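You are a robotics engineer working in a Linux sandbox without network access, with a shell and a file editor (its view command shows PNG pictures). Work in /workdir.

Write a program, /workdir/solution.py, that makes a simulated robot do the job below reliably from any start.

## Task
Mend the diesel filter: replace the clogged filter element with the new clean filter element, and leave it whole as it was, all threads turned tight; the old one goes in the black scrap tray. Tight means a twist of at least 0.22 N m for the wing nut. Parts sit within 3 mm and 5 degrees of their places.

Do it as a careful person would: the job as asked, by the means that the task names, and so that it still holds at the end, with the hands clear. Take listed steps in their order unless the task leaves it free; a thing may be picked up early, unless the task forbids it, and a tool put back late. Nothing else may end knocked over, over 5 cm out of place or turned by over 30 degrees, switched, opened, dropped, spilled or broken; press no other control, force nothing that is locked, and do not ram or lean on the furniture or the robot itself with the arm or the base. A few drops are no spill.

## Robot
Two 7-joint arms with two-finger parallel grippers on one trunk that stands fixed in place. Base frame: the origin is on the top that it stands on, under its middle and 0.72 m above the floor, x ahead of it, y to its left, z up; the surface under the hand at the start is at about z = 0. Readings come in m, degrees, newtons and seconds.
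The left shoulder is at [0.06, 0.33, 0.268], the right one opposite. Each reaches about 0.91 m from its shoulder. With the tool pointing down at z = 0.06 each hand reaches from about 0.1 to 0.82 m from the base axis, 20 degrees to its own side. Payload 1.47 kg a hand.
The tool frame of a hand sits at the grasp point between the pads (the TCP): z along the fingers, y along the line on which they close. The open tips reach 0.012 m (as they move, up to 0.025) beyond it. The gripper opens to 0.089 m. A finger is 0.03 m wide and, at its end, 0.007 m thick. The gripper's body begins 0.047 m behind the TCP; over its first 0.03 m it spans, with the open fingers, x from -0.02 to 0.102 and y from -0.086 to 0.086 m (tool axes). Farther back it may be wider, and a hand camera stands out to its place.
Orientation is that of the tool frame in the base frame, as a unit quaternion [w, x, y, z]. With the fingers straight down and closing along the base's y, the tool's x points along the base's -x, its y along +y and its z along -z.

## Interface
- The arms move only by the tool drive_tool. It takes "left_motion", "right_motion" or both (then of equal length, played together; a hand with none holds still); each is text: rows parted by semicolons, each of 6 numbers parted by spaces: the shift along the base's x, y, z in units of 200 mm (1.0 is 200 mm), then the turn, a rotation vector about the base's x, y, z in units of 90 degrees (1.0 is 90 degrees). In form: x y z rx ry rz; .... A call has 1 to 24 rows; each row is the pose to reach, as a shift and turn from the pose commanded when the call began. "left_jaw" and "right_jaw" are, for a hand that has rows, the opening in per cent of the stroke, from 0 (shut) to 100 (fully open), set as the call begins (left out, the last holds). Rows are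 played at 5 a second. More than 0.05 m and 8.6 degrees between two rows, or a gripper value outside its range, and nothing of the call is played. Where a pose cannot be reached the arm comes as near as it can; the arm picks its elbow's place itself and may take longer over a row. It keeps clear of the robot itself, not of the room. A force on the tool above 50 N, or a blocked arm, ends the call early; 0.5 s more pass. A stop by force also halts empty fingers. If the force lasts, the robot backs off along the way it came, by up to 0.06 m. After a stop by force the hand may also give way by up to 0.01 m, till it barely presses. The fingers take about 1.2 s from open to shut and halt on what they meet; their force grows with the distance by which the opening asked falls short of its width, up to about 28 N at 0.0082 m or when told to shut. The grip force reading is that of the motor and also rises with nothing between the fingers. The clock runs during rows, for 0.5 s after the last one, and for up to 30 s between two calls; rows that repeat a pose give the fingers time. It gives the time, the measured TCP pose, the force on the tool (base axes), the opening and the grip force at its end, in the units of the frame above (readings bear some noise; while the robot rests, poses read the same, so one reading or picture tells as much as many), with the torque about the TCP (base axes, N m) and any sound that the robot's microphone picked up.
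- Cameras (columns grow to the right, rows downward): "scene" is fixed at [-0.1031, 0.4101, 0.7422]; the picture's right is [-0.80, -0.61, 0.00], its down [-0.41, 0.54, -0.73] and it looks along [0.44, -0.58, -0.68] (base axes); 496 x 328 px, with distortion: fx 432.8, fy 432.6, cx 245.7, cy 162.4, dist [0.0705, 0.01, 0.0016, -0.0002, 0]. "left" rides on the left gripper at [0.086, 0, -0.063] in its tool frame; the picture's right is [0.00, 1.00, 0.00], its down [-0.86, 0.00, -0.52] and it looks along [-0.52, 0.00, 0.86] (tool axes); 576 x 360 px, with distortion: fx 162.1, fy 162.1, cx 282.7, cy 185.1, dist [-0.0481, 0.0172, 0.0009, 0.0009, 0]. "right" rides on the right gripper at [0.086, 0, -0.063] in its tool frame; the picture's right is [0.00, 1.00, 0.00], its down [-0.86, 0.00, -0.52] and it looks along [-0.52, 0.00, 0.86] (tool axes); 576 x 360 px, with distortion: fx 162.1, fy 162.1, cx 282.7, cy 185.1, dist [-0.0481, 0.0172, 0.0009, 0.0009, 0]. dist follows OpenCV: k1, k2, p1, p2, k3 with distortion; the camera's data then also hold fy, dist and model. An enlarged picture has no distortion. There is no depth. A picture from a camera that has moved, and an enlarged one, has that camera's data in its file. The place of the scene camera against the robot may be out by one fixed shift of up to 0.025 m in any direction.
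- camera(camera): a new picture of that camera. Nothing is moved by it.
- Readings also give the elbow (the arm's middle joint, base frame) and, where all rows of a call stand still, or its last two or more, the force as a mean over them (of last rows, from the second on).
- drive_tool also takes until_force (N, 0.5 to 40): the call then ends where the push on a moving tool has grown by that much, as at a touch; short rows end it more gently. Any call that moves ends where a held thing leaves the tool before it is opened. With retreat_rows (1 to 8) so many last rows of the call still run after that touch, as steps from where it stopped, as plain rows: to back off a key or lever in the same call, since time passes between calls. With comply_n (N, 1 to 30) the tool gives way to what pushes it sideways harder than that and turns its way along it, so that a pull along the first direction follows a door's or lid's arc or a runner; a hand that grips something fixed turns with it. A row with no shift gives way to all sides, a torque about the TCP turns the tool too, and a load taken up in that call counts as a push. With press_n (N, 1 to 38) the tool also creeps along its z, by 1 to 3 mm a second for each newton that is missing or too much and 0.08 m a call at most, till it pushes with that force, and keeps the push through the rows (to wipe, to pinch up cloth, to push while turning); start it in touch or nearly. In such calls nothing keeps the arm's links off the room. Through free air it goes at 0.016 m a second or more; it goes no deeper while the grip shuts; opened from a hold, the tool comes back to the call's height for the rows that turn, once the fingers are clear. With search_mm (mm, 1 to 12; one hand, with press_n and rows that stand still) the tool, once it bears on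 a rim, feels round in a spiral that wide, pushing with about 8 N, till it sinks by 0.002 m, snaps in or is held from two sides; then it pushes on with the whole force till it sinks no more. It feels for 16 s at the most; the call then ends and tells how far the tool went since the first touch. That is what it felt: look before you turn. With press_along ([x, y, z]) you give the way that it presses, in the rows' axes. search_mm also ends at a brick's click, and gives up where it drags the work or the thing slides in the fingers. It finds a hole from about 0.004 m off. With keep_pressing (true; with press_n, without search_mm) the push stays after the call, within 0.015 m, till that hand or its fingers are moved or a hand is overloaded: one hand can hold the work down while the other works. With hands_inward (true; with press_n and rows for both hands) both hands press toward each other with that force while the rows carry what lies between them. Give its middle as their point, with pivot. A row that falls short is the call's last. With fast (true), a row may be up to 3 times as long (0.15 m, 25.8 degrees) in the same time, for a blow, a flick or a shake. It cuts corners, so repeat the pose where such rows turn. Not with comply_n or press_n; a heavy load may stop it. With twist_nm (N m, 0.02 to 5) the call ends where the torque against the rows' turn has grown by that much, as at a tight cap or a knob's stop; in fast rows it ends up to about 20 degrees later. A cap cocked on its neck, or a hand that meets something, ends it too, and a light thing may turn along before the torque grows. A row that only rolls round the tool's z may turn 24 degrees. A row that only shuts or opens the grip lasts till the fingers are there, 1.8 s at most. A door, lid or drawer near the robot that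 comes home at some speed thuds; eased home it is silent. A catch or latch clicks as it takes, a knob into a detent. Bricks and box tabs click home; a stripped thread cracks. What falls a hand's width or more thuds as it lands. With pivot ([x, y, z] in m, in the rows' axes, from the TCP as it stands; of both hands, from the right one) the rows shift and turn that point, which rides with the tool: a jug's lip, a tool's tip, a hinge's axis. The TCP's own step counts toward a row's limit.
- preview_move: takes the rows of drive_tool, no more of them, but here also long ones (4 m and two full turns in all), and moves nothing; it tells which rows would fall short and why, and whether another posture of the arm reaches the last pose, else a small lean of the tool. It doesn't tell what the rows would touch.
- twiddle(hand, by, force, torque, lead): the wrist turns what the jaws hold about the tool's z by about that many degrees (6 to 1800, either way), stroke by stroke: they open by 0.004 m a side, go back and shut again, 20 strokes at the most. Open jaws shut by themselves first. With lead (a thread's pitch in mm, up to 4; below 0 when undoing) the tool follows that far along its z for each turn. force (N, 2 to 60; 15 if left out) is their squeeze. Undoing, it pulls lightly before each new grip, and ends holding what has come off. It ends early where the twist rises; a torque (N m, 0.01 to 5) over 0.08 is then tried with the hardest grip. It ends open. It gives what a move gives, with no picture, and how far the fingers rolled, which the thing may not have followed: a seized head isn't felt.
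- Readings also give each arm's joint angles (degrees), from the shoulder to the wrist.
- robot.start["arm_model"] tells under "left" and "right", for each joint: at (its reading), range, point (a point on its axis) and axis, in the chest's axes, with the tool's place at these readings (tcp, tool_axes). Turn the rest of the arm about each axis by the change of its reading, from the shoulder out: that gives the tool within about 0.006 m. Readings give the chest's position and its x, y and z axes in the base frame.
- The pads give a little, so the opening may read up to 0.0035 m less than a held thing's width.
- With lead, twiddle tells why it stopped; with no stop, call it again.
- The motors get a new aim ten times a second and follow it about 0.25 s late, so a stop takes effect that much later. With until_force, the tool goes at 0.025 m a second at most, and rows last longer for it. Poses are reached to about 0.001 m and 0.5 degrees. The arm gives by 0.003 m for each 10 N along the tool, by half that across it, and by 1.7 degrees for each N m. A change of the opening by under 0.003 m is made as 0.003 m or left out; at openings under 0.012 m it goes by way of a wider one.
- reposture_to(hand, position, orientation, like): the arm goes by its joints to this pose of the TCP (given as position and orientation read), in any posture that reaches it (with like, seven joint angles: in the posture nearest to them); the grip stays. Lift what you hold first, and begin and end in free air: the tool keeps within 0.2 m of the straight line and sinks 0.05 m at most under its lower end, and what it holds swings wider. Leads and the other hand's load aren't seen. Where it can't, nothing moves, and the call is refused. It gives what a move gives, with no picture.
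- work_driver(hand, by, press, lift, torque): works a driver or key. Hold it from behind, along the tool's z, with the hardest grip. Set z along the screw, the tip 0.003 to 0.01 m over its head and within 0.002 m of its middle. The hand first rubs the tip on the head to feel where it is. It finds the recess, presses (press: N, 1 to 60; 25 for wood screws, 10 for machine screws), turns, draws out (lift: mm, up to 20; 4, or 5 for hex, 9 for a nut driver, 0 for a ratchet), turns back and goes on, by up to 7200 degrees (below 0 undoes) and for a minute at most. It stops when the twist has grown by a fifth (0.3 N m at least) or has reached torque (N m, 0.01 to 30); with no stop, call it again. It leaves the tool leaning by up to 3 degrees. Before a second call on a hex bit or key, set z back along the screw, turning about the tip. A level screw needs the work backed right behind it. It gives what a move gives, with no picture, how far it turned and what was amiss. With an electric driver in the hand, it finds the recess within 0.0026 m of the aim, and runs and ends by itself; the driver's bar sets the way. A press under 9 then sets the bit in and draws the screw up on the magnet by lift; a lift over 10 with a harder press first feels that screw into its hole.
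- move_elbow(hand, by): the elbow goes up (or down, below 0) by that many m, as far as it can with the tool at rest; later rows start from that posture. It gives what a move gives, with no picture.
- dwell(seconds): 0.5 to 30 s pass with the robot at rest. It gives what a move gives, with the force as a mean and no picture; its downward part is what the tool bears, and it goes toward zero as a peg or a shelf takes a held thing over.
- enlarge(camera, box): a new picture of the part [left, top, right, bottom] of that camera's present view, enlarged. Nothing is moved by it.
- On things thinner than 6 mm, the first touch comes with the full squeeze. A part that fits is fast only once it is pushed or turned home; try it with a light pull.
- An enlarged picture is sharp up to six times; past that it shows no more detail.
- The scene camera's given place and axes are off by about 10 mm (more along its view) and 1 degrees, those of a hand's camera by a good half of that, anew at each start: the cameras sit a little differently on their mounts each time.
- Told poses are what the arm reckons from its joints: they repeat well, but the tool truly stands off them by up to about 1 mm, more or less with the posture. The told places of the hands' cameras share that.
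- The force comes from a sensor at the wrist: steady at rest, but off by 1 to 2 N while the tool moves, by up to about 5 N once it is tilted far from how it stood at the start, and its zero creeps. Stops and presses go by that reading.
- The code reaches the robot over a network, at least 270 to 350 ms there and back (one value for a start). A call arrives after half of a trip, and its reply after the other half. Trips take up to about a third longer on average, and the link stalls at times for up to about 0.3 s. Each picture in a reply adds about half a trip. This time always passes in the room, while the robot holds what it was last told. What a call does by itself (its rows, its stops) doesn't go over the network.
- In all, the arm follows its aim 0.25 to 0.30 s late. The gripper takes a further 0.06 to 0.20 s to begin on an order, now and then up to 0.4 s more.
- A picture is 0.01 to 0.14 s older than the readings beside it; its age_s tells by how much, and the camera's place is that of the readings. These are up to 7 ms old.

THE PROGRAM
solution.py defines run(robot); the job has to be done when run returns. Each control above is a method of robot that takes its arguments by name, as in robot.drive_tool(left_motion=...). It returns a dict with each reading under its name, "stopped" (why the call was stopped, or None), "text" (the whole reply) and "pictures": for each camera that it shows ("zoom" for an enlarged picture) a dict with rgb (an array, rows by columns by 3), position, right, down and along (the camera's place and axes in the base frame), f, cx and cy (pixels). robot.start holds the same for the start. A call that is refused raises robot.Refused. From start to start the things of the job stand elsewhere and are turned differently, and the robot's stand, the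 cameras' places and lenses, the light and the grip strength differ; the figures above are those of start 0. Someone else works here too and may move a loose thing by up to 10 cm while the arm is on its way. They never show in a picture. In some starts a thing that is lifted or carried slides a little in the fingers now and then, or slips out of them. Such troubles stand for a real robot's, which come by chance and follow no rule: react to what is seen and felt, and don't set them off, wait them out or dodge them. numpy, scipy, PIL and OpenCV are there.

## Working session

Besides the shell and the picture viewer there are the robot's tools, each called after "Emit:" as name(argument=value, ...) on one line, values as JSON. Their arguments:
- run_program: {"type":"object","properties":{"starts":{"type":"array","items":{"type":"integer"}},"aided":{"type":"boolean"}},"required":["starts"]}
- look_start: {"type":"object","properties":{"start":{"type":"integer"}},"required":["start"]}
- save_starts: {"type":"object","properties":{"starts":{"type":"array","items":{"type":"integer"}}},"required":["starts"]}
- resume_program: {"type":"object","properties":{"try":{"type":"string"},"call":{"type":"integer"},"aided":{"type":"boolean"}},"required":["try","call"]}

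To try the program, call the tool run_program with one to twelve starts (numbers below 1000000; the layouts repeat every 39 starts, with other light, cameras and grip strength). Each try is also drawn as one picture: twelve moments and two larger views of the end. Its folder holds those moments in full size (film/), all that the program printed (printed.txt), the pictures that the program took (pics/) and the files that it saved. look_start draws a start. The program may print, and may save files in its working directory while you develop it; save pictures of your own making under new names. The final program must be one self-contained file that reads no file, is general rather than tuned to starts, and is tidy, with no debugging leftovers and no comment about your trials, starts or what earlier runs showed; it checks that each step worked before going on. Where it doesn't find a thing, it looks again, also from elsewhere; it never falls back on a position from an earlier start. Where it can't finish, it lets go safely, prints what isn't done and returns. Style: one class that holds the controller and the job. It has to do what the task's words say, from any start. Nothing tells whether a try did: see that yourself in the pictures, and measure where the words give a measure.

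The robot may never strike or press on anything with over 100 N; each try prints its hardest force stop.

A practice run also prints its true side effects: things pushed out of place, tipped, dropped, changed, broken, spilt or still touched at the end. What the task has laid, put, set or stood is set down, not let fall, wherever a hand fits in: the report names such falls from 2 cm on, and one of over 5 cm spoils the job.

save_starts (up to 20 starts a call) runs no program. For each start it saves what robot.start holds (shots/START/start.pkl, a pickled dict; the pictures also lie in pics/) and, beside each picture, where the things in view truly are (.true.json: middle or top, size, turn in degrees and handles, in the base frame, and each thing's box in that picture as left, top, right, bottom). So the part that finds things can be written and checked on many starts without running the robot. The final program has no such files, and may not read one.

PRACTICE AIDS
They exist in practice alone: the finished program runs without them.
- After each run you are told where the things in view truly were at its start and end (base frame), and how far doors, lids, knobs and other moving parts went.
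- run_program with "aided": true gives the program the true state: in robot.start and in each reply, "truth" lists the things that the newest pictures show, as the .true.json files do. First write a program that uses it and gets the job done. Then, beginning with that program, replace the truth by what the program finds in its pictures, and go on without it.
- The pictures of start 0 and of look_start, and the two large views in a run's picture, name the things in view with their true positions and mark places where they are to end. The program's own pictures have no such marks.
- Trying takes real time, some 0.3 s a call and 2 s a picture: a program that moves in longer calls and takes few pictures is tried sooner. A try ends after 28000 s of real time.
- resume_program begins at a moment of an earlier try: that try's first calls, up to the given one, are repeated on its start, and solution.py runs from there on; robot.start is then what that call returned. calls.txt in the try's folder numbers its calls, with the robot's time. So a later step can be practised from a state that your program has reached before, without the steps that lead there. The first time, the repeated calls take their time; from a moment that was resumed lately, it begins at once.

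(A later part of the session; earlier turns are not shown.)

```bash
cd /workdir && cat src/b_vision.py
```

```text
# ---------------------------------------------------------------- pictures

def make_view(picture, tcp, tool, gap, mount):
    view = SimpleNamespace(picture=picture, tcp=tcp, tool=tool, gap=gap, cache={})
    view.size = np.array(picture["rgb"].shape[1::-1])
    view.image = cv2.GaussianBlur(np.sqrt(picture["rgb"].astype(np.float32) / 255), (0, 0), 0.8)
    return aim(view, mount)


def told_mount(picture, tcp, tool):
    """A mount is a camera's pose in the tool's frame: its position and a rotation vector."""
    axes = np.array([picture[key] for key in ("right", "down", "along")])
    return np.r_[(picture["position"] - tcp) @ tool, Rotation.from_matrix((axes @ tool).T).as_rotvec()]


def aim(view, mount):
    view.mount, view.eye = mount, view.tcp + view.tool @ mount[:3]
    view.axes = (view.tool @ Rotation.from_rotvec(mount[3:]).as_matrix()).T
    return view


def project(view, points):
    seen = (points - view.eye) @ view.axes.T
    x, y = np.moveaxis(seen[..., :2] / np.maximum(seen[..., 2:], 1e-3), -1, 0)
    picture = view.picture
    if picture.get("dist") is not None:
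        k1, k2, p1, p2, k3 = picture["dist"]
        r2 = np.minimum(x * x + y * y, 6.0)
        gain = 1 + r2 * (k1 + r2 * (k2 + r2 * k3))
        x, y = x * gain + 2 * p1 * x * y + p2 * (r2 + 2 * x * x), y * gain + p1 * (r2 + 2 * y * y) + 2 * p2 * x * y
    return np.stack([picture["cx"] + picture["f"] * x, picture["cy"] + picture.get("fy", picture["f"]) * y], -1)


def on_level(view, pixel, height):
    """Where the ray through a pixel meets the level plane at that height."""
    picture = view.picture
    lens = np.array([[picture["f"], 0, picture["cx"]], [0, picture.get("fy", picture["f"]), picture["cy"]], [0, 0, 1]])
    dist = None if picture.get("dist") is None else np.array(picture["dist"], float)
    ray = np.r_[cv2.undistortPoints(np.array([[pixel]], float), lens, dist)[0, 0], 1] @ view.axes
    return view.eye + ray * (height - view.eye[2]) / min(ray[2], -1e-3)


def sample(image, pixels):
    pixels = np.clip(pixels, -10, 5000).astype(np.float32)
    return cv2.remap(image, pixels[..., 0], pixels[..., 1], cv2.INTER_LINEAR)


def square(size):
    return np.ones((size, size), np.uint8)


def colours(view):
    """Masks of the colours in a view, judged against the green of the bench."""
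    if "colours" not in view.cache:
        logs = np.log(cv2.GaussianBlur(view.picture["rgb"].astype(np.float32), (0, 0), 0.9) + 4)
        tones = np.dstack([logs[..., 0] - logs[..., 1], logs[..., 2] - logs[..., 1], logs[..., 1]])
        green = (tones[..., 0] + tones[..., 1] < -0.25) & (abs(tones[..., 0] - tones[..., 1]) < 0.4)
        bench_tone = np.median(tones[green], 0) if green.sum() > 500 else (-0.22, -0.22, 4.6)
        red, blue, light = np.moveaxis(tones - bench_tone, -1, 0)
        bench = (red + blue < 0.26) & (abs(red - blue) < 0.3)
        grey = ~bench & (red - blue > -0.45) & (red - blue < 0.6)
        masks = dict(bench=bench, grey=grey, dark=grey & (light < -0.15), pale=grey & (light > 0), blue=blue - red > 0.55,
                     red=(red > 0.85) & (red + blue > 0.3), yellow=(red - blue > 0.65) & (red + blue <= 0.3))
        view.cache["colours"] = {name: mask.astype(np.uint8) for name, mask in masks.items()}
    return view.cache["colours"]


def silhouette(view, thing, pose):
    """The mask of a thing's convex outline, and the area of that outline, also beyond the picture."""
    hull = cv2.convexHull(np.clip(project(view, points_of(thing, pose)), -2000, 2000).astype(np.int32))
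    return cv2.fillConvexPoly(np.zeros(view.size[::-1], np.uint8), hull, 1), max(cv2.contourArea(hull), 1)


def colour_share(view, thing, pose):
    """The share of a thing's outline that is filled with its own colours."""
    inside, area = silhouette(view, thing, pose)
    return sum((colours(view)[colour] & inside).sum() for colour in thing.colours) / area


def patches(view, thing, known, covered):
    """Where the middle of a thing may be: at patches of its colours, of about its size, that are no part of the known
    things and have bench or those things round them. To part a thing from a like-coloured one that it has fallen
    against, further passes cut out the covered points of the bench, and whatever is broad."""
    masks, found = colours(view), []
    ground, taken, cut = masks["bench"].astype(float), np.zeros_like(masks["bench"]), np.zeros_like(masks["bench"])
    columns, rows = np.clip(project(view, covered), 0, view.size - 1).round().astype(int).T
    cut[rows, columns] = 1
    for name, pose in known.items():
        inside = cv2.dilate(silhouette(view, THINGS[name], pose)[0], square(5))
        ground = np.maximum(ground, 0.4 * inside)
        if name != "filter":
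            taken |= inside & (masks["dark"] if name == "tray" else 1)
    full = max(2 * thing.radius, thing.height) * 2 * thing.radius
    broad = cv2.morphologyEx(1 - masks["bench"], cv2.MORPH_OPEN, cv2.getStructuringElement(cv2.MORPH_ELLIPSE, (21, 21)))
    for colour, left_out in product(thing.colours, (0, cv2.dilate(cut, square(5)), broad)):
        mask = cv2.morphologyEx(masks[colour] & (1 - (taken | left_out)), cv2.MORPH_CLOSE, square(3))
        count, labels, stats, centres = cv2.connectedComponentsWithStats(mask)
        for label in np.flatnonzero(stats[1:count, cv2.CC_STAT_AREA] >= 10) + 1:
            point = on_level(view, centres[label], 0.005 if colour == "blue" else 0.55 * thing.height)
            area = stats[label, cv2.CC_STAT_AREA] * ((point - view.eye) @ view.axes[2] / view.picture["f"]) ** 2
            to_arm = min(np.linalg.norm((point - shoulder)[:2]) for shoulder in SHOULDERS.values())
            if 0.04 * full < area < 2.5 * full and point[0] > -0.02 and 0.11 < to_arm < 0.75:
                patch = (labels == label).astype(np.uint8)
                ring = cv2.dilate(patch, square(15)) > cv2.dilate(patch, square(7))
                merit = ground[ring].mean() * min(area / (0.25 * full), 1)
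                if merit > 0.03:
                    found.append((merit, point))
    return spread_out([point for _, point in sorted(found, key=lambda patch: -patch[0])], thing.radius, 10)


def bare_bench(view, points):
    return sample(cv2.morphologyEx(colours(view)["bench"], cv2.MORPH_OPEN, square(7)), project(view, points)) > 0


def find_walls(bare):
    """The two walls of the corner, as the square pair of lines that the bench runs along: rows of nx, ny, offset."""
    _, labels, stats, _ = cv2.connectedComponentsWithStats(cv2.morphologyEx(bare.astype(np.uint8), cv2.MORPH_OPEN, square(3)))
    cells = MAP[(labels > 0) & (stats[labels, cv2.CC_STAT_AREA] > 400)][:, :2]
    if len(cells) == 0:
        raise RuntimeError("the bench is not to be seen")

    def corner(angle):
        normals = direction(np.array([angle, angle - 90]))[:, :2]
        depth = cells @ normals.T
        return np.sum(depth > depth.max(0) - 0.025), np.c_[normals, np.sort(depth, 0)[-20] + 0.005]

    return max((corner(angle) for angle in range(-20, 66)), key=lambda found: found[0])[1]


# ---------------------------------------------------------------- fitting shapes to pictures

def outline(view, body, place, axes):
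    """The edges of a body that the view sees: points and directions, in the body's frame."""
    eye = (view.eye - place) @ axes
    points, tangents, n1, n2 = body.edges.transpose(1, 0, 2)
    front1, front2 = (np.sum((eye - points) * normal, 1) > 0 for normal in (n1, n2))
    keep = (front1 != front2) | (front1 & (np.sum(n1 * n2, 1) < 0.8))
    points, tangents = [points[keep]], [tangents[keep]]

    r, z, nr, nz = body.walls.T
    cosine = (nr * r - nz * (eye[2] - z)) / (nr * np.hypot(*eye[:2]) + 1e-12)
    keep = abs(cosine) < 1
    for side in (-1, 1):
        out = direction(heading(eye) + side * np.degrees(np.arccos(cosine[keep])))
        points.append(out * r[keep, None] + UP * z[keep, None])
        tangents.append(UP * nr[keep, None] - out * nz[keep, None])
    points, tangents = np.concatenate(points), np.concatenate(tangents)

    rays = points[:, None] + unit(eye - points)[:, None] * np.geomspace(0.001, 0.14, 40)[:, None]
    rows = np.clip(rays[..., 2] / SECTION_CELL + 0.5, 0, body.section.shape[0] - 1).astype(int)
    columns = np.minimum(np.hypot(rays[..., 0], rays[..., 1]) / SECTION_CELL + 0.5, body.section.shape[1] - 1).astype(int)
    hidden = (body.section[rows, columns] > 0) & (rays[..., 2] > 0)
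    for planes in body.planes:
        hidden |= (rays @ planes[:, :3].T + planes[:, 3]).max(-1) < -0.0002
    x, y, z = np.moveaxis((rays @ axes.T + place - view.tcp) @ view.tool, -1, 0)
    hidden |= (abs(x) < 0.017) & (z < FINGER_TIPS) & (z > -0.06) & (abs(abs(y) - view.gap / 2 - 0.006) < 0.0068)
    pixels = project(view, points @ axes.T + place)
    keep = ~hidden.any(1) & ((pixels > 4) & (pixels < view.size - 5)).all(1)
    return points[keep], tangents[keep]


def seen_edges(view, body, place, axes):
    """The visible edge points of a body, with their pixels and the normals to them in the picture."""
    points, tangents = outline(view, body, place, axes)
    world = points @ axes.T + place
    pixels = project(view, world)
    along = unit(project(view, world + 1e-4 * tangents @ axes.T) - pixels)
    return points, pixels, along[:, ::-1] * (-1, 1)


def edge_field(view, blur):
    """For each pixel, the direction of the colour edge there, as a double-angle vector of length up to 1."""
    if blur not in view.cache:
        gx, gy = (cv2.Sobel(view.image, -1, *order, scale=1 / 8) for order in ((1, 0), (0, 1)))
        xx, yy, xy = (gx * gx).sum(2), (gy * gy).sum(2), (gx * gy).sum(2)
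        view.cache[blur] = cv2.GaussianBlur(np.dstack([xx - yy, 2 * xy]) / (xx + yy + 0.02 ** 2)[..., None], (0, 0), blur)
    return view.cache[blur]


def agreement(view, body, place, axes, shifts=((0, 0, 0),), blur=0.7):
    """How well the picture's edges bear the body out (up to 1), for each shift of its place. Edges that all run
    one way, as those of any straight thing do, count for nothing."""
    points, _, normals = seen_edges(view, body, place, axes)
    if len(points) < 40:
        return np.zeros(len(shifts))
    thin = slice(None, None, 1 + len(points) // 250)
    expected = direction(2 * heading(normals[thin]))[:, :2]
    field = sample(edge_field(view, blur), project(view, points[thin] @ axes.T + place + np.array(shifts)[:, None]))
    return np.mean(np.sum(field * (expected - expected.mean(0)), 2), 1)


def match_edges(view, body, place, axes, reach):
    """For each edge point of the body, the picture's edge within so many pixels, with a weight."""
    points, pixels, normals = seen_edges(view, body, place, axes)
    if len(points) == 0:
        return points, pixels, normals, np.zeros(0)
    steps = np.arange(-reach - 1, reach + 1.01, 0.5)
    lines = pixels[:, None] + steps[:, None] * normals[:, None]
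    shades = sum(sample(view.image, lines + k * normals[:, None, ::-1] * (-1, 1)) for k in (-1, 0, 1)) / 3
    slope = np.linalg.norm(shades[:, 2:] - shades[:, :-2], axis=2)
    before, here, after = slope[:, :-2], slope[:, 1:-1], slope[:, 2:]
    merit = np.minimum(here, 0.06) * (here >= before) * (here > after) * np.exp(-(steps[2:-2] / reach) ** 2)
    best = np.arange(len(points)), merit.argmax(1)
    bend = np.maximum(2 * here[best] - before[best] - after[best], 1e-6)
    offset = steps[2:-2][best[1]] + np.clip(0.25 * (after[best] - before[best]) / bend, -0.25, 0.25)
    weight = np.clip((here[best] - 0.008) / 0.03, 0, 1) * (merit[best] > 0)
    return points, pixels + offset[:, None] * normals, normals, weight


def misfit(view, matches, place, axes):
    points, pixels, normals, weight = matches
    return np.sum((project(view, points @ axes.T + place) - pixels) * normals, 1) * weight


def refine(view, body, place, axes, slack, reaches=(4, 3, 2)):
    """Fit a pose to the edges. Slack is how far it may give: along x, y, z in m, and about them in degrees."""
    slack = np.array(slack, float)
    free = np.flatnonzero(slack)

    def moved(x):
        change = np.zeros(6)
        change[free] = x * slack[free]
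        return place + change[:3], Rotation.from_rotvec(change[3:], degrees=True).as_matrix() @ axes

    x = np.zeros(len(free))
    for reach in reaches:
        matches = match_edges(view, body, *moved(x), reach)
        x = least_squares(lambda x: np.r_[misfit(view, matches, *moved(x)), x], x, loss="cauchy", f_scale=reach / 3, max_nfev=12).x
    place, axes = moved(x)
    return SimpleNamespace(place=place, axes=axes, score=agreement(view, body, place, axes)[0])


def locate(view, body, poses, reach, slack, lifts=(0,)):
    """Search round each pose, sideways within reach and at the given lifts, then refine the best finds."""
    pixel = np.linalg.norm(poses[0][0] - view.eye) / view.picture["f"]
    step, kept = (reach / 10, 8) if len(poses) > 200 else (max(2 * pixel, reach / 16), 3)
    line = np.arange(-round(reach / step), round(reach / step) + 1) * step
    shifts = np.array([(x, y, z) for x in line for y in line for z in lifts])
    blur = round(max(1.5, 0.6 * step / pixel))
    finds = []
    for place, axes in poses:
        scores = agreement(view, body, place, axes, shifts, blur)
        finds.append((scores.max(), place + shifts[scores.argmax()], axes))
    finds.sort(key=lambda find: -find[0])
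    fits = [refine(view, body, place, axes, slack, (2 * blur + 2,) * 2 + (4, 3, 2)) for _, place, axes in finds[:kept]]
    return max(fits, key=lambda fit: fit.score)


def calibrate(views, body, place, axes):
    """The camera's true mount, and the pose of a standing body, from several views of that body."""
    told = views[0].mount
    fits = [locate(view, body, [(place, axes)], 0.02, (0.02, 0.02, 0.01, 1, 1, 6), (-0.008, 0, 0.008)) for view in views]
    poses = [(fit.place, fit.axes) for fit in fits]
    scale = np.array([0.005] * 3 + [0.01] * 3 + [0.02, 0.02, 10])

    def unpack(x):
        for view in views:
            aim(view, told + x[:6] * scale[:6])
        return place + np.r_[x[6:8] * scale[6:8], 0], turn(UP, x[8] * scale[8]) @ axes

    def residuals(x, matches):
        pose = unpack(x)
        return np.concatenate([misfit(view, match, *pose) for view, match in zip(views, matches)] + [x])

    x = np.zeros(9)
    for reach in (3, 4, 3, 2):
        matches = [match_edges(view, body, *pose, reach) for view, pose in zip(views, poses)]
        x = least_squares(residuals, x, args=(matches,), loss="cauchy", f_scale=reach / 3, max_nfev=25).x
        poses = [unpack(x)] * len(views)
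    score = min(agreement(view, body, *poses[0])[0] for view in views)
    return views[0].mount, SimpleNamespace(place=poses[0][0], axes=poses[0][1], score=score)
```

```bash
cd /workdir && sed -n 1,420p src/c_job.py
```

```text
# ---------------------------------------------------------------- the robot at its job

class Mechanic:
    """Works with one arm at a time, the other folded away. A step that fails raises RuntimeError and is tried again."""

    def __init__(self, robot):
        self.robot = robot
        self.readings = dict(robot.start)
        self.lenses = {}                # the first view of each hand's camera, to aim enlargements with
        for self.hand in SIDES:
            picture = robot.start["pictures"][self.hand]
            self.lenses[self.hand] = make_view(picture, self.tcp, self.tool, self.gap, told_mount(picture, self.tcp, self.tool))
        self.mounts = {}                # each camera's true mount, once it is measured
        self.walls = np.zeros((0, 3))
        self.bare = np.zeros(MAP.shape[:2], bool)
        self.leaflet = []               # posts that stand for the leaflet
        self.snags = {hand: [] for hand in SIDES}       # stances beyond which an arm has not got
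        self.found = {}                 # the poses of the things that are not in the hand
        self.stack = ["old", "cup", "lid", "nut"]
        self.scrapped = False           # whether the clogged element has been set down in the tray
        self.load = None                # what the hand holds: its name, and its pose in the tool's frame

    # ------------------------------------------------------------ readings

    def call(self, control, **arguments):
        try:
            reply = getattr(self.robot, control)(**arguments)
        except self.robot.Refused as refusal:
            raise RuntimeError(f"{control} was refused: {refusal}") from refusal
        self.readings.update(reply)
        return reply

    def reading(self, name):
        return np.array(self.readings[f"{self.hand}_{name}"])

    @property
    def tcp(self):
        return self.reading("position")

    @property
    def tool(self):
        return Rotation.from_quat(np.roll(self.reading("orientation"), -1)).as_matrix()

    @property
    def gap(self):
        return float(self.reading("finger_gap"))

    @property
    def stance(self):
        """The present stance; its yaw runs on beyond half a turn as the wrist's joint does."""
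        tool = self.tool
        yaw = yaw_at(self.hand, self.tcp, SIDES[self.hand] * self.reading("joint angles")[6])
        yaw += wrap(heading(tool[:, 1]) - 90 - yaw)
        return np.r_[self.tcp, yaw, np.degrees(np.arctan2(tool[2, 0], -tool[2, 2]))]

    @property
    def held(self):
        """The pose of the load in the base frame."""
        return make_pose(self.tcp + self.tool @ self.load.place, self.tool @ self.load.axes)

    def twist(self):
        """The torque with which the nut holds back against tightening, as a mean of several readings."""
        return np.mean([self.call("dwell", seconds=0.5)[f"{self.hand}_torque"][2] for _ in range(5)])

    # ------------------------------------------------------------ moving

    def drive(self, rows, gap=None, **options):
        """Play rows of shifts and turns; True if the touch or twist that was asked for has ended them."""
        options[f"{self.hand}_motion"] = "; ".join(" ".join(f"{x:.5f}" for x in row / ROW_UNITS) for row in rows)
        if gap is not None:
            options[f"{self.hand}_jaw"] = 100 * min(float(gap) / STROKE, 1)
        reply = self.call("drive_tool", **options)
        stopped = reply["stopped"] or ""
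        if "left the tool" in stopped or (self.load and self.gap < 0.002):
            self.load = None
            raise RuntimeError("the part has slipped from the fingers")
        if any("out of reach" in key for key in reply) or (stopped and "asked" not in stopped):
            self.snags[self.hand].append(self.stance)
            raise RuntimeError(stopped or "the arm could not follow its way")
        return bool(stopped)

    def set_jaws(self, gap, **options):
        self.drive(np.zeros((2, 6)), gap, **options)

    def follow(self, stances, step=0.035, gap=None, **options):
        """Move through one or more stances; True if a touch has ended the move."""
        stances = spaced(np.vstack([self.stance, stances]), step)
        for part in np.array_split(stances, 1 + (len(stances) - 1) // 22):
            turns = Rotation.from_matrix(tool_axes(part) @ self.tool.T).as_rotvec(degrees=True)
            rows = np.c_[part[:, :3] - self.tcp, turns]
            if self.drive([*rows, rows[-1]], gap, **options):
                return True
        return False

    def feel(self, stance, force=3, step=0.003):
        """Move slowly toward a stance; True if something is touched on the way."""
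        return self.follow(stance, step, until_force=force)

    def settle(self, stance):
        for _ in range(3):
            if np.linalg.norm(self.tcp - stance[:3]) > 0.0006:
                self.follow(stance)

    def raise_elbow(self):
        """Bring the arm back into one upright plane if its elbow has drifted aside; near a wall, do so early."""
        elbow = self.reading("elbow")
        to_wall = np.min(self.walls[:, 2] - self.walls[:, :2] @ elbow[:2], initial=1)
        if np.linalg.norm(elbow - arm_balls(self.hand, self.stance[None])[0, 6, :3]) > (0.06 if to_wall > 0.22 else 0.03):
            self.call("move_elbow", hand=self.hand, by=0.3)

    def spin(self, angle, step, rise=0, gap=None, **options):
        """Turn the tool about the upright by rows of that step; True if a twist has ended the turn."""
        count = int(abs(angle) / step) + 1
        rows = np.linspace(np.zeros(6), (0, 0, rise, 0, 0, angle), count + 1)[1:]
        return self.drive(rows, gap, **options)

    def cruising_height(self):
        hang = np.linalg.norm(points_of(THINGS[self.load.name], self.load), axis=1).max() if self.load else 0
        return CRUISE + max(hang, FINGER_TIPS)

    def swing_to(self, stance):
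        """Go to a stance by the joints, ending with the whole arm in one upright plane."""
        orientation = np.roll(Rotation.from_matrix(tool_axes(stance)).as_quat(), 1)
        self.call("reposture_to", hand=self.hand, position=stance[:3].tolist(), orientation=orientation.tolist(),
                  like=upright_joints(self.hand, stance).tolist())
        if np.linalg.norm(self.tcp - stance[:3]) > 0.02:
            raise RuntimeError(f"the {self.hand} arm has not reached its posture")

    def rise(self, height=0):
        top = self.stance
        top[2] = max(top[2], height, self.cruising_height())
        self.follow(within_reach(self.hand, np.linspace(self.stance, top, 8)), 0.02)
        if points_outward(self.hand, top) or top[4] > 45:
            self.swing_to(np.r_[self.stance[:4], 0])

    def travel(self, goal, gap=None):
        """Go to a stance over the tops of things, by the route that has most room."""
        if points_outward(self.hand, self.stance) or self.stance[4] > 45:
            self.rise()
        if points_outward(self.hand, goal):
            above = np.r_[goal[:2], self.cruising_height(), goal[3:]]
            self.travel(np.r_[above[:4], 0], gap)
            self.swing_to(above)
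            self.follow(goal, 0.02)
            return
        start = self.stance
        goal = np.r_[goal[:3], yaw_at(self.hand, goal[:3], roll_at(self.hand, goal)), goal[4]]
        level = max(start[2], goal[2], self.cruising_height())
        heights = (level, level + 0.06, level + 0.12, self.cruising_height())
        routes = [route(self.hand, start, goal, height, swing) for height in heights for swing in (1, 0, 2)]

        def crowding(legs):
            room = self.clearance(self.hand, np.vstack(legs)[4:-4], max(self.gap, gap or 0), reach=False)
            return np.sum(np.maximum(ROOMY - 0.01 - room, 0) ** 2).round(5)

        legs = [leg for leg in min(routes, key=crowding) if np.any(np.ptp(leg, axis=0) > (0.002, 0.002, 0.002, 1, 1))]
        for leg in legs:
            options = dict(gap=gap) if leg is legs[-1] else {}
            if options and self.clearance(self.hand, leg[-4:], gap or self.gap, reach=False).min() < -0.005:
                options["until_force"] = 10
            if self.follow(leg[1:], **options):
                self.snags[self.hand].append(self.stance)
                raise RuntimeError("the hand has met something on its way")
            self.raise_elbow()
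        if gap is not None and abs(self.gap - min(gap, STROKE)) > 0.004:
            self.set_jaws(gap)

    def swing_through(self, stops):
        for stop in stops:
            self.swing_to(polar_stance(self.hand, *stop))

    def use(self, hand):
        """Fold the working arm away and bring out the other, unless it is the one that is wanted."""
        if hand != self.hand:
            self.travel(polar_stance(self.hand, *FOLDING[0]))
            self.swing_through(FOLDING[1:])
            self.hand = hand
            self.swing_through(FOLDING[-2::-1])

    # ------------------------------------------------------------ room to move

    def clearance(self, hand, stances, gap, ignore=(), reach=True):
        """For each stance, the least gap from the arm and its load to anything that it must not touch."""
        load = []
        if self.load:
            thing = THINGS[self.load.name]
            load = [(*middle_of(thing, self.load), max(thing.radius, thing.height / 2) + 0.005)]
        arm, grip = arm_balls(hand, stances), hand_balls(stances, gap, load)
        balls = np.concatenate([arm[:, 5:], grip], 1)
        other = "left" if hand == "right" else "right"
        rest = polar_stance(other, *FOLDING[-1])[None]
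        posts = self.leaflet + [post for name, pose in self.found.items() if name not in [*ignore, *self.stack]
                             for post in posts_of(THINGS[name], pose)]
        if "filter" in self.found and "filter" not in ignore:
            posts += [(*self.found["filter"].place[:2], part.radius, part.seat + part.height + 0.008)
                      for part in map(THINGS.get, self.stack)]
        to_walls = (self.walls[:, 2] - balls[..., :2] @ self.walls[:, :2].T - balls[..., 3:]).min((1, 2))
        to_walls -= 0.0015 * sideways_lean(hand, stances)
        gaps = [np.minimum(to_walls, 4 * to_walls),
                gaps_to_posts(balls, np.reshape(posts, (-1, 4))),
                gaps_to_balls(balls, POLE) - 0.01,
                gaps_to_balls(balls, np.vstack([arm_balls(other, rest)[0], hand_balls(rest, STROKE)[0]])) - 0.04,
                gaps_to_balls(np.concatenate([arm[:, -2:], grip], 1), arm[:, :5]) + 0.01,
                (balls[:, :15, 2] - balls[:, :15, 3]).min(1) + 0.01]
        for snag in self.snags[hand]:
            gaps.append(np.linalg.norm(np.c_[stances[:, :2] - snag[:2], 0.001 * wrap(stances[:, 3] - snag[3])], axis=1) - 0.03)
        if reach:
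            span = np.linalg.norm(arm_plane(hand, stances)[2], axis=1)
            gaps += [span - SHORTEST_REACH, LONGEST_REACH - span]
        return np.min(gaps, 0)

    def room(self, hand, stances, gap, ignore=()):
        """For each stance, the room there and on the way down to it; far below 0 where it strains the wrist."""
        on_the_way = [shifted(stances, 0.15 * UP)]
        if stances[:, 4].any():
            on_the_way += [drawn_back(stances, 0.055), shifted(stances, 0.18 * UP) * (1, 1, 1, 1, 0)]
        rooms = [self.clearance(hand, shifted(stances, lift * UP), gap, ignore) for lift in (0, 0.04)]
        rooms += [self.clearance(hand, above, gap, ignore, reach=False) for above in on_the_way]
        return np.minimum(np.min(rooms, 0), ROOMY) - strains_wrist(hand, stances)

    def easiest(self, hand, stances, gap, ignore=(), costs=0):
        """The stance with most room, and that room; the costs and the roll of the wrist count against a stance."""
        rooms = self.room(hand, stances, gap, ignore)
        index = np.argmax(rooms - costs - 5e-5 * abs(roll_at(hand, stances)))
        best = stances[index]
        return np.r_[best[:3], yaw_at(hand, best[:3], roll_at(hand, best)), best[4]], rooms[index]

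    def best_hold(self, hand, name, ignore=()):
        """The best way to take a part, with its stance and merit. One that merely moves the part is the last choice."""
        choices = holds(THINGS[name], self.found[name])
        for index, hold in enumerate(choices):
            hold.stance, room = self.easiest(hand, hold.stances, hold.width + 0.025, [name, *ignore])
            hold.index, hold.merit = index, min(room, room / 10) - hold.cost if hold.cost else room
            if hold.merit > 0:
                return hold
        return max(choices, key=lambda hold: hold.merit)

    def stroke_middle(self, hand):
        """The roll round which the hand has most room to wind the nut, and that room."""
        place = self.found["filter"].place + (THINGS["nut"].seat + THINGS["nut"].grip) * UP
        rolls = np.arange(-LARGEST_ROLL, LARGEST_ROLL + 1, 15)
        room = self.clearance(hand, stances_at(place, yaw_at(hand, place, rolls)), NUT_GAP, ["filter"])
        rooms = {middle: min(room[abs(rolls - middle) <= 120].min(), ROOMY) for middle in (0, 15, -15, 30, -30)}
        return max(rooms.items(), key=lambda item: item[1])

    def stud_stances(self, name):
        place = self.found["filter"].place + (THINGS[name].seat + THINGS[name].grip) * UP
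        return stances_at(place, range(0, 360, 10))

    def tray_stances(self, tcp_height):
        tray = self.found["tray"]
        offsets = np.array([(x, y, 0) for x in (0, -0.02, 0.02) for y in (0, -0.02, 0.02)])
        return stances_at(tray.place + offsets @ tray.axes.T + tcp_height * UP, range(0, 360, 15))

    def room_at_tray(self, hand, name):
        return self.easiest(hand, self.tray_stances(THINGS[name].grip), THINGS[name].width + 0.02, ["tray"])[1]

    def room_at_stud(self, hand, name):
        room = self.easiest(hand, self.stud_stances(name), THINGS[name].width + 0.02, ["filter"])[1]
        return min(room, self.stroke_middle(hand)[1]) if name == "nut" else room

    def has_room(self, room_at, name):
        """Whether the working hand has room for a part at a place, or nearly as much as the other hand."""
        return room_at(self.hand, name) >= min(0, max(room_at(hand, name) for hand in SIDES) - KEEP_HAND)

    def choose_hand(self, name, room_at=None):
        """Take the hand with most room to fetch a part and bring it to a place; the working one has the preference."""

        def merit(hand):
            room = self.room_at_stud(hand, name) if name in self.stack else self.best_hold(hand, name).merit
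            return min(room, max(room_at(hand, name), -0.02) if room_at else ROOMY) + KEEP_HAND * (hand == self.hand)

        self.use(max(SIDES, key=merit))
        if self.hand not in self.mounts:
            self.calibrate_camera()

    def free_spots(self, tilt):
        """Points on the bare bench with room round them, the best first. A hand that tilts outward needs far ones."""
        normals = self.walls[:, :2].T
        near_side = np.min([shoulder[:2] @ normals for shoulder in SHOULDERS.values()], 0)
        reach = np.linalg.norm((MAP - SHOULDERS[self.hand])[..., :2], axis=-1)
        usable = (MAP[..., :2] @ normals > near_side + 0.07).all(-1) & (MAP[..., 0] > 0.13) & (reach > 0.23) & (reach < 0.57 + 0.001 * max(tilt, 0))
        points = MAP[usable]
        room = 0.01 * cv2.distanceTransform(self.bare.astype(np.uint8), cv2.DIST_L2, 5)[usable] + 0.02
        for name, pose in self.found.items():
            x, y, radius, _ = posts_of(THINGS[name], pose)[0]
            room = np.minimum(room, np.hypot(points[:, 0] - x, points[:, 1] - y) - radius)
        merits = np.minimum(room, 0.1) - 0.1 * np.linalg.norm(points - self.found["filter"].place, axis=1)
        merits -= 2 * np.maximum(0.23 + 0.004 * tilt - reach[usable], 0)
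        order = np.argsort(-merits)
        spots = spread_out(points[order][room[order] > 0.06], 0.035, 30 if tilt else 12)
        if not spots:
            raise RuntimeError("there is no free spot on the bench")
        return np.array(spots)

    # ------------------------------------------------------------ looking

    def look(self, point=None, size=0):
        """A view from the working hand: the whole of it, or enlarged to a field of that size round a point."""
        if point is None:
            picture = self.call("camera", camera=self.hand)["pictures"][self.hand]
        else:
            lens = self.lenses[self.hand]
            point = lens.tcp + lens.tool @ ((point - self.tcp) @ self.tool)
            share = np.clip(size * lens.picture["f"] / max((point - lens.eye) @ lens.axes[2], 0.02) / lens.size[1], 0.17, 1)
            corner = np.clip(project(lens, point) - share * lens.size / 2, 0, (1 - share) * lens.size)
            box = np.r_[corner, corner + share * lens.size].round().astype(int).tolist()
            picture = self.call("enlarge", camera=self.hand, box=box)["pictures"]["zoom"]
        return make_view(picture, self.tcp, self.tool, self.gap, self.mounts.get(self.hand, self.lenses[self.hand].mount))

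    def fit(self, view, name, poses, reach):
        """The pose in which the view shows a thing at rest, near one of the given poses; None if it does not."""
        body = filter_body(self.stack) if name == "filter" else THINGS[name].body
        fit = locate(view, body, poses, reach, (0.02, 0.02, 0, 0, 0, 6))
        if name in PARTS:
            propped = refine(view, body, fit.place, fit.axes, (0.005, 0.005, 0.005, 4, 4, 4), (6, 4, 3, 2))
            if propped.score > fit.score + 0.1 and abs(bottom_of(THINGS[name], propped) - bottom_of(THINGS[name], fit)) < 0.009:
                fit = propped
        return fit if self.convincing(view, name, fit) else None

    def convincing(self, view, name, fit, least=0.32):
        """Whether the edges fit and the colours agree; less colour will do for a sure fit of an upright thing."""
        least_share = 0.2 if fit.score > SURE and is_upright(fit) else 0.3
        return fit.score > least and (name == "filter" or colour_share(view, THINGS[name], fit) > least_share)

    def fits_near(self, view, name, point, reach):
        """The fits for a thing near a point of the bench, the tray or the filter's plate: for each way in which it
        can rest by itself and, if none is sure, for a part that leans against something."""
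        thing = THINGS[name]
        floors = [THINGS[under].floor for under in ("tray", "filter")
                  if under in self.found and under != name and lies_over(point, THINGS[under], self.found[under])]
        point = np.r_[point[:2], max(floors, default=0)]
        fits = [self.fit(view, name, poses_over(point, thing, resting_angles(thing, tilt)), reach) for tilt in thing.tilts]
        if name in PARTS and not any(fit and fit.score > SURE for fit in fits):
            poses = poses_over(point, thing, leaning_angles(thing))
            fit = locate(view, thing.body, poses, 0.8 * reach, (0.005, 0.005, 0.002, 12, 12, 12))
            if self.convincing(view, name, fit, SURE) and abs(bottom_of(thing, fit) - point[2]) < 0.009:
                fits.append(fit)
        return fits

    def recognise(self, view, name):
        """Look closely at whatever may be the thing in a whole view, and note the best fit."""
        thing, fits = THINGS[name], [self.found.pop(name, None)]
        points = patches(view, thing, self.found, MAP[~self.bare])
        if name in HIDING_PLACES:
            under, places = HIDING_PLACES[name]
            points += list(self.found[under].place + places @ self.found[under].axes.T)
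        for point in points:
            close = self.look(point, 2 * max(thing.radius, thing.height / 2) + 0.08)
            fits += self.fits_near(close, name, point, 0.05 if thing.radius > 0.025 else 0.025)
            if any(fit and fit.score > SURE + 0.07 for fit in fits):
                break
        if any(fits):
            self.found[name] = max(filter(None, fits), key=lambda fit: fit.score)

    def search(self, *names, least_views=0):
        """Look over the bench from one place after another until the things are found for sure."""
        names = [name for name in names if name not in self.found]
        for count, place in enumerate(LOOKOUTS):
            missing = [name for name in names if name not in self.found or self.found[name].score < SURE]
            if not missing and count >= least_views:
                return
            stance = within_reach(self.hand, stances_at(place, [180]))
            if self.clearance(self.hand, stance, self.gap, reach=False)[0] > 0.02:
                self.travel(stance[0])
                view = self.look()
                self.bare |= bare_bench(view, MAP)
                for name in missing:
                    self.recognise(view, name)
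        for name in names:
            if name not in self.found:
                raise RuntimeError(f"the {THINGS[name].label} is not to be seen")

    def survey(self):
        """Find the things of the job, and take whatever else hides the bench for the leaflet."""
        self.search("filter", "new", "tray", least_views=3)
        hidden = ~self.bare & (MAP[..., :2] @ self.walls[:, :2].T < self.walls[:, 2] - 0.03).all(-1) & (MAP[..., 0] > 0.2)
        for name, pose in self.found.items():
            hidden &= np.linalg.norm(MAP - pose.place, axis=-1) > THINGS[name].radius + 0.03
        hidden = cv2.morphologyEx(hidden.astype(np.uint8), cv2.MORPH_OPEN, square(7))
        inner = (cv2.erode(hidden, square(3)) > 0) & (np.linalg.norm(MAP, axis=-1) < 0.7)
        self.leaflet = leaflet_posts(MAP[::2, ::2][inner[::2, ::2]])

    def see_again(self, name):
        """Measure a thing that is in view afresh, and return the view. Fails where it is no longer there."""
        thing, pose = THINGS[name], self.found.pop(name)
        if name == "filter":
            view = self.look(pose.place + 0.11 * UP, 0.11)
        else:
            view = self.look(middle_of(thing, pose), 2 * max(thing.radius, thing.height / 2) + 0.035)
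        fits = self.fits_near(view, name, middle_of(thing, pose), 0.02) if name in PARTS else []
        if not fits or not is_upright(pose):
            fits.append(self.fit(view, name, [(pose.place, turn(UP, angle) @ pose.axes) for angle in (0, -8, 8)], 0.02))
        if not any(fits):
            raise RuntimeError(f"the {thing.label} is not where it was")
        self.found[name] = max(filter(None, fits), key=lambda fit: fit.score)
        return view

    def on_stud(self, view, name):
        """The pose in which the view shows a part on the stud, at its seat or caught above it; None if it does not."""
        thing, stud = THINGS[name], self.found["filter"]
        poses = [(stud.place + thing.seat * UP, turn(UP, yaw) @ stud.axes) for yaw in range(0, 180 if thing.blocks else 1, 4)]
        fit = locate(view, thing.body, poses, 0, (0, 0, 0.005, 0, 0, 6), np.arange(0, 0.012, 0.001))
        if self.convincing(view, name, fit, 0.25):
            return fit
        fit = locate(view, thing.body, poses[::3], 0.004, (0.003, 0.003, 0.005, 4, 4, 6), np.arange(0, 0.04, 0.002))
        return fit if self.convincing(view, name, fit) else None

    def calibrate_camera(self):
        """Measure how the working hand's camera sits on its mount, from several views of the filter."""
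        stud, views = self.found["filter"], []
        middle = self.stroke_middle(self.hand)[0]
        for back, aside, height, roll in CALIBRATION:
            stance = stances_at(stud.place + height * UP, [yaw_at(self.hand, stud.place, middle + roll)])[0]
            stance = within_reach(self.hand, shifted(stance, -tool_axes(stance) @ (back, aside, 0))[None])
            if self.clearance(self.hand, stance, NUT_GAP, ["filter"], reach=False)[0] > 0.005:
                self.travel(stance[0], NUT_GAP)
                views.append(self.look(stud.place + 0.1 * UP, 0.15))
        if len(views) < 3:
            raise RuntimeError("there is no room to look at the filter")
```

```bash
cd /workdir && sed -n 421,830p src/c_job.py
```

```text
        del self.found["filter"]
        mount, fit = calibrate(views, filter_body(self.stack), stud.place, stud.axes)
        if fit.score < 0.32:
            raise RuntimeError("the views of the filter do not agree")
        self.mounts[self.hand], self.found["filter"] = mount, fit

    def see_load(self, may_have_slid=True):
        """Measure how the upright load sits in the fingers."""
        thing, pose = THINGS[self.load.name], self.held
        view = self.look(middle_of(thing, pose), max(2 * thing.radius, thing.height) + 0.015)
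        if may_have_slid:
            fit = locate(view, thing.body, [(pose.place, pose.axes)], 0, (0, 0, 0.005, 0, 0, 0), np.arange(-0.014, 0.005, 0.001))
            if abs(fit.place[2] - pose.place[2]) > 0.0012:
                pose = fit
        poses = [(pose.place, turn(UP, angle) @ pose.axes) for angle in (range(-28, 29, 4) if thing.blocks else (0,))]
        fit = locate(view, thing.body, poses, 0.003, (0.003, 0.003, 0, 0, 0, 6))
        if self.convincing(view, self.load.name, fit):
            self.load.place, self.load.axes = (fit.place - self.tcp) @ self.tool, self.tool.T @ fit.axes

    # ------------------------------------------------------------ handling parts

    def carrying(self, points, yaws):
        """The stances that bring the load over each point, with its lowest part at the point's height."""
        stances = stances_at(points, yaws, self.load.release)
        axes = tool_axes(stances)
        lowest = (points_of(THINGS[self.load.name], self.load) @ axes[0, 2]).min()
        centre = self.load.place if self.load.purpose == "fitting" else middle_of(THINGS[self.load.name], self.load)
        stances[:, :3] -= np.c_[(axes @ centre)[:, :2], np.full(len(stances), lowest)]
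        return stances

    def hover(self, stance):
        """Bring the laden hand over a stance, a little back from it so that the camera sees what lies below."""
        back = -STAND_OFF * tool_axes(stance)[:, 0] * (1, 1, 0)
        options = np.array([shifted(stance, share * back + (self.cruising_height() - stance[2]) * UP) for share in (1, 0)])
        self.travel(options[int(self.clearance(self.hand, options, self.gap, ["filter"], reach=False)[0] < 0.01)])

    def shut_on(self, width, purpose="fitting"):
        """Shut the fingers and check their gap. On a fallen or cramped part the hand gives way as they shut."""
        self.set_jaws(0, **({} if purpose == "fitting" else dict(comply_n=6)))
        if not (0.003 if purpose == "moving" else width - 0.005) < self.gap < width + 0.005:
            raise RuntimeError("the fingers have missed their hold")

    def take_over(self, name, pose, release=0, purpose="fitting"):
        """Note that the fingers hold a part that lay in that pose."""
        self.load = SimpleNamespace(name=name, place=(pose.place - self.tcp) @ self.tool, axes=self.tool.T @ pose.axes,
                                    release=release, purpose=purpose)
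        self.found.pop(name, None)
        if name in self.stack:
            self.stack.remove(name)
        if purpose == "fitting":
            self.see_load(may_have_slid=False)

    def let_go(self):
        """Open the fingers and return the pose in which the load is left."""
        pose, self.load = self.held, None
        self.set_jaws(self.gap + 0.02)
        return pose

    def grip_at(self, stance, width, purpose="fitting"):
        self.follow(drawn_back(stance, 0.035))
        if not self.feel(stance):
            self.settle(stance)
        elif purpose != "moving" or np.linalg.norm(self.tcp - stance[:3]) > 0.013:
            raise RuntimeError("the open fingers have met something")
        self.shut_on(width, purpose)

    def go_over_stud(self, name):
        gap = NUT_GAP if name == "nut" else THINGS[name].width + 0.02
        stance, _ = self.easiest(self.hand, self.stud_stances(name), gap, ["filter"])
        stance[2] = self.cruising_height()
        self.travel(stance, gap)

    def inspect(self, name):
        """Bring the open hand over the stud, measure the filter afresh and return the pose of its top part."""
        self.go_over_stud(name)
        pose = self.on_stud(self.see_again("filter"), name)
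        if not pose:
            self.stack.remove(name)
            raise RuntimeError(f"the {THINGS[name].label} is not on the stud")
        return pose

    def lift_from_stud(self, name):
        thing, pose = THINGS[name], self.inspect(name)
        if pose.place[2] < thing.seat + 0.002:
            pose.place[2] = thing.seat
        self.grip_at(np.r_[pose.place + thing.grip * UP, self.stance[3], 0], thing.width)
        self.take_over(name, pose)
        if self.feel(shifted(self.stance, 0.015 * UP), 15):
            self.let_go()
            self.stack.append(name)
            raise RuntimeError(f"the {thing.label} does not come off")
        self.rise()

    def take_as_planned(self, name, planned):
        """Measure a part from close by and grip it; False if it turns out to need another hold."""
        was_upright = is_upright(self.found[name])
        self.see_again(name)
        if is_upright(self.found[name]) != was_upright:
            return False
        hold = holds(THINGS[name], self.found[name])[planned.index]
        turns = abs(wrap(hold.stances[:, 3:] - planned.stance[3:])).max(1)
        if turns.min() > 20:
            return False
        self.grip_at(hold.stances[turns.argmin()], hold.width, hold.purpose)
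        self.take_over(name, self.found[name], hold.release, hold.purpose)
        return True

    def pick_up(self, name):
        """Take a part from the bench. A stance from which it cannot be seen or gripped is avoided from then on."""
        for _ in range(3):
            planned = self.best_hold(self.hand, name)
            if planned.merit < -0.04:
                raise RuntimeError(f"there is no room to take the {THINGS[name].label}")
            self.travel(drawn_back(planned.stance, 0.055), planned.width + 0.025)
            try:
                if self.take_as_planned(name, planned):
                    return self.follow(shifted(self.stance, 0.02 * UP), 0.01)
            except RuntimeError:
                self.snags[self.hand].append(planned.stance)
                raise
        raise RuntimeError(f"the views of the {THINGS[name].label} do not agree")

    def fetch(self, name):
        """Take a part from the bench, first setting a loose neighbour aside if that is in the way."""
        merit = self.best_hold(self.hand, name).merit
        for other in ("nut", "cup", "lid", "new"):
            if merit < -0.004 and other in self.found and self.best_hold(self.hand, name, [other]).merit > merit + 0.004:
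                self.pick_up(other)
                self.set_aside()
                break
        self.pick_up(name)

    def set_down(self, stance):
        """Lower the load until it touches down near that stance, let go, draw back and see that it stands there."""
        name = self.load.name
        self.travel(shifted(stance, 0.09 * UP))
        touched = self.feel(shifted(stance, 0.02 * UP), 6, 0.005) or self.feel(shifted(stance, -0.008 * UP), 2.5)
        if not touched or self.tcp[2] > stance[2] + 0.018:
            self.bare &= np.linalg.norm((MAP - self.held.place)[..., :2], axis=-1) > 0.05
            raise RuntimeError(f"the {THINGS[name].label} does not touch down where it should")
        slid = (self.tcp[2] - stance[2]) * UP
        pose = self.let_go()
        self.found[name] = make_pose(pose.place - slid, pose.axes)
        self.follow(drawn_back(self.stance, 0.055), 0.02)
        self.see_again(name)

    def set_aside(self):
        """Set the load on a free spot. If it will not stand upright there, lay it turned for a hold that rights it."""
        spots = self.free_spots(self.load.release)
        rolls = np.zeros(1) if self.load.release > 10 else np.arange(-LARGEST_ROLL, LARGEST_ROLL + 1, 20)
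        stances = np.vstack([self.carrying(spot, yaw_at(self.hand, spot, rolls)) for spot in spots])
        costs = np.repeat(np.linspace(0, 0.006, len(spots)), len(rolls))
        axis = tool_axes(stances) @ self.load.axes[:, 2]
        if axis[0, 2] < 0.5:
            righting = np.c_[stances[:, :3], heading(axis) + 180, np.full(len(stances), -25)]
            costs += 2e-4 * abs(roll_at(self.hand, righting)) - self.room(self.hand, righting, self.gap + 0.025).clip(-0.1, 0.01)
        self.set_down(self.easiest(self.hand, stances, self.gap + 0.025, costs=costs)[0])

    def set_in_tray(self):
        for again in (False, True):
            tray = self.found["tray"]
            stances = self.tray_stances(0.004)
            stances = self.carrying(stances[::24, :3], stances[:24, 3])
            costs = 0.2 * np.linalg.norm(stances[:, :2] - tray.place[:2], axis=1)
            stance, _ = self.easiest(self.hand, stances, self.gap + 0.02, ["tray"], costs)
            if not again:
                self.hover(stance)
                self.see_again("tray")
        self.set_down(stance)
        self.scrapped = True

    def is_put_away(self, name):
        """Whether a part lies on the bench, or the clogged element in the tray. If that has fallen in, it is set anew."""
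        if name not in self.found or name != "old":
            return name in self.found
        middle = middle_of(THINGS[name], self.found[name])
        inside = lies_over(middle, THINGS["tray"], self.found["tray"]) and middle[2] < 0.05
        return inside and (self.scrapped or self.best_hold(self.hand, name).merit < 0)

    def lower_till_it_rests(self, stance):
        """Feel down toward a stance, and go on past mere rubbing for as long as the load still sinks."""
        self.feel(stance, 4, 0.002)
        for _ in range(4):
            before = self.tcp[2]
            if not self.feel(stance, 7, 0.002):
                raise RuntimeError(f"nothing bears the {THINGS[self.load.name].label} where its seat should be")
            if self.tcp[2] > before - 0.001:
                return

    def slip_on_stud(self):
        """Lower the load over the stud until it rests on its seat, or the nut on the start of the thread."""
        name = self.load.name
        thing, stud = THINGS[name], self.found["filter"]
        seat = THREAD_START if name == "nut" else thing.seat
        if name == "nut":
            yaw = yaw_at(self.hand, stud.place, self.stroke_middle(self.hand)[0] - 90)
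        else:
            stances = self.stud_stances(name)
            as_before = self.stance[3] + heading(stud.axes[:, 0]) - heading(self.held.axes[:, 0])
            stances[:, 3] += as_before
            yaw = self.easiest(self.hand, stances, self.gap + 0.02, ["filter"], abs(wrap(stances[:, 3] - as_before)) * 1e-4)[0][3]
        self.hover(self.carrying(stud.place, [yaw])[0])
        self.see_again("filter")
        self.see_load()
        stud, height = self.found["filter"].place, STUD_TOP + 0.012
        self.follow(self.carrying(stud + CRUISE * UP, [yaw]))
        for offset in FUMBLING:
            self.settle(self.carrying(stud + offset + height * UP, [yaw])[0])
            self.lower_till_it_rests(self.carrying(stud + offset + (seat - 0.006) * UP, [yaw])[0])
            self.see_load()
            if self.held.place[2] < min(seat + 0.012, STUD_TOP - 0.005):
                self.stack.append(name)
                return self.let_go()
            height = self.held.place[2] + 0.003
            self.follow(shifted(self.stance, 0.003 * UP))
        self.rise()
        self.set_aside()
        raise RuntimeError(f"the {thing.label} does not go onto the stud")

    # ------------------------------------------------------------ the wing nut

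    def grip_nut(self, roll):
        """Bring the fingers round to the wings, as near to that roll as they allow, and shut them on the hub."""
        nut, pose = THINGS["nut"], None
        if self.tcp[2] < STUD_TOP + 0.035 and np.linalg.norm((self.tcp - self.found["filter"].place)[:2]) < 0.005:
            self.set_jaws(NUT_GAP)
            self.spin(-180 * np.round((roll - roll_at(self.hand, self.stance)) / 180), 22)
            pose = self.on_stud(self.see_again("filter"), "nut")
        pose = pose or self.inspect("nut")
        yaw = yaw_at(self.hand, pose.place, roll)
        stance = np.r_[pose.place + nut.grip * UP, yaw + wrap(2 * (heading(pose.axes[:, 0]) - yaw)) / 2, 0]
        self.follow(np.r_[stance[:2], self.tcp[2], stance[3:]])
        if self.tcp[2] > stance[2] + 0.005 and self.feel(stance):
            raise RuntimeError("the open fingers have met something")
        self.settle(stance)
        self.shut_on(nut.width)
        return pose

    def wind(self, angle, step, **options):
        """Turn the nut and follow its thread; above 0 undoes it."""
        return self.spin(angle, step, PITCH * angle / 360, **options)

    def pull_at_nut(self):
        """Try the nut with a light pull; True if it has come off the stud."""
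        start = self.stance
        self.feel(shifted(start, 0.005 * UP), 5, 0.001)
        if self.tcp[2] > start[2] + 0.002 and not self.feel(shifted(start, 0.018 * UP), 10, 0.002):
            return True
        self.feel(start, 5, 0.001)
        return False

    def unscrew_nut(self):
        middle = self.stroke_middle(self.hand)[0]
        for _ in range(24):
            pose = self.grip_nut(middle + 30)
            place, axes = (pose.place - self.tcp) @ self.tool, self.tool.T @ pose.axes
            stroke = roll_at(self.hand, self.stance) - middle + 90
            if pose.place[2] < THREAD_START - 0.0025:
                self.wind(stroke, 20)
                continue
            if not self.pull_at_nut():
                self.wind(min(stroke, 180), 7.6, twist_nm=0.2)
                if not self.pull_at_nut():
                    continue
            self.take_over("nut", make_pose(self.tcp + self.tool @ place, self.tool @ axes))
            return self.rise()
        raise RuntimeError("the wing nut does not come off")

    def snug_up(self, last_roll):
        """Tighten by small steps; True once the nut holds back hard enough, False if it needs a new grip."""
        twists = [0]
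        while len(twists) < 17 and roll_at(self.hand, self.stance) < last_roll:
            self.wind(-3.5, 2)
            twists.append(self.twist())
            if twists[-1] > TIGHT or min(twists[-4:]) > FIRM:
                return True
        return False

    def tighten_nut(self):
        self.put_on("nut")
        middle = self.stroke_middle(self.hand)[0]
        for _ in range(24):
            self.grip_nut(middle - 30)
            stroke = max(roll_at(self.hand, self.stance) - middle - 90, -180)
            if self.wind(stroke, 7.6, twist_nm=0.15) and self.snug_up(middle + 120):
                self.set_jaws(NUT_GAP)
                if self.inspect("nut").place[2] < THINGS["nut"].seat + 0.0025:
                    return
                self.unscrew_nut()
                raise RuntimeError("the wing nut came fast before it was down on the lid")
        raise RuntimeError("the wing nut does not come tight")

    # ------------------------------------------------------------ the job

    def track_down(self, name):
        """Find whatever has been lost from sight; a dropped part may have fallen back onto the stud."""
        if self.load and self.load.name != name:
            self.set_aside()
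        self.search("filter", *(["tray"] if name == "old" else []))
        if name not in self.found and name not in self.stack and not self.load:
            self.go_over_stud(name)
            if self.on_stud(self.look(self.found["filter"].place + 0.11 * UP, 0.11), name):
                self.stack.append(name)
            else:
                self.search(name)

    def take_off(self, name):
        """Bring a part from the stud to the bench, or the clogged element to the scrap tray."""
        self.track_down(name)
        for _ in range(4):
            if self.is_put_away(name):
                return
            if not self.load:
                self.choose_hand(name, self.room_at_tray if name == "old" else None)
                if name not in self.stack:
                    self.fetch(name)
                elif name == "nut":
                    self.unscrew_nut()
                else:
                    self.lift_from_stud(name)
            if name == "old" and self.has_room(self.room_at_tray, name):
                self.set_in_tray()
            else:
                self.set_aside()
        raise RuntimeError(f"the {THINGS[name].label} does not come to its place")

    def put_on(self, name):
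        """Bring a part from the bench to its seat, standing it up first if it has fallen over."""
        thing = THINGS[name]
        self.track_down(name)
        for _ in range(7):
            if name in self.stack:
                if self.inspect(name).place[2] < (THREAD_START if name == "nut" else thing.seat) + 0.0025:
                    return
                self.lift_from_stud(name)
            elif not self.load:
                self.choose_hand(name, self.room_at_stud if is_upright(self.found[name]) else None)
                self.fetch(name)
            if self.load.purpose != "fitting" or not self.has_room(self.room_at_stud, name):
                self.set_aside()
            else:
                self.slip_on_stud()
        raise RuntimeError(f"the {thing.label} does not come to its seat")

    def get_ready(self):
        """Find the walls, draw both arms back (first the one that reaches farther across) and fold the left away."""
        for view in self.lenses.values():
            self.bare |= bare_bench(view, MAP)
        self.walls = find_walls(self.bare)
        for self.hand in sorted(SIDES, key=lambda hand: -SIDES[hand] * self.readings[f"{hand}_position"][1]):
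            self.rise(FOLDING[0][2])
            self.swing_through(FOLDING[:1])
        self.hand = "left"
        self.swing_through(FOLDING[1:])
        self.hand = "right"

    def back_off(self):
        """Get clear of the work, with the load if there is one."""
        if not self.load:
            self.set_jaws(min(self.gap + 0.02, STROKE) if self.gap > 0.002 else 0.04)
        self.raise_elbow()
        self.rise()

    def attempt(self, step, *arguments):
        for tries_left in reversed(range(TRIES)):
            try:
                if tries_left < TRIES - 1:
                    self.back_off()
                return step(*arguments)
            except RuntimeError as trouble:
                if not tries_left:
                    raise
                print(f"Trying again: {trouble}.")

    def leave(self):
        """Lay down whatever is still held and take the hand away."""
        try:
            self.back_off()
            if self.load:
                self.attempt(lambda: self.load and self.set_aside())
            self.rise(0.33)
        except RuntimeError as trouble:
            print(f"The hand could not be taken clear: {trouble}.")

    def mend_filter(self):
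        steps = [("get ready", self.get_ready), ("survey the bench", self.survey)]
        steps += [(f"take off the {THINGS[name].label}", self.take_off, name) for name in ("nut", "lid", "cup", "old")]
        steps += [(f"put on the {THINGS[name].label}", self.put_on, name) for name in ("new", "cup", "lid", "nut")]
        steps += [("tighten the wing nut", self.tighten_nut)]
        try:
            while steps:
                self.attempt(*steps[0][1:])
                steps.pop(0)
            print("The filter has its clean element and is tight; the clogged element is in the scrap tray.")
        except RuntimeError as trouble:
            print(f"Giving up: {trouble}. Not done: {', '.join(step[0] for step in steps)}.")
        self.leave()


def run(robot):
    Mechanic(robot).mend_filter()
```

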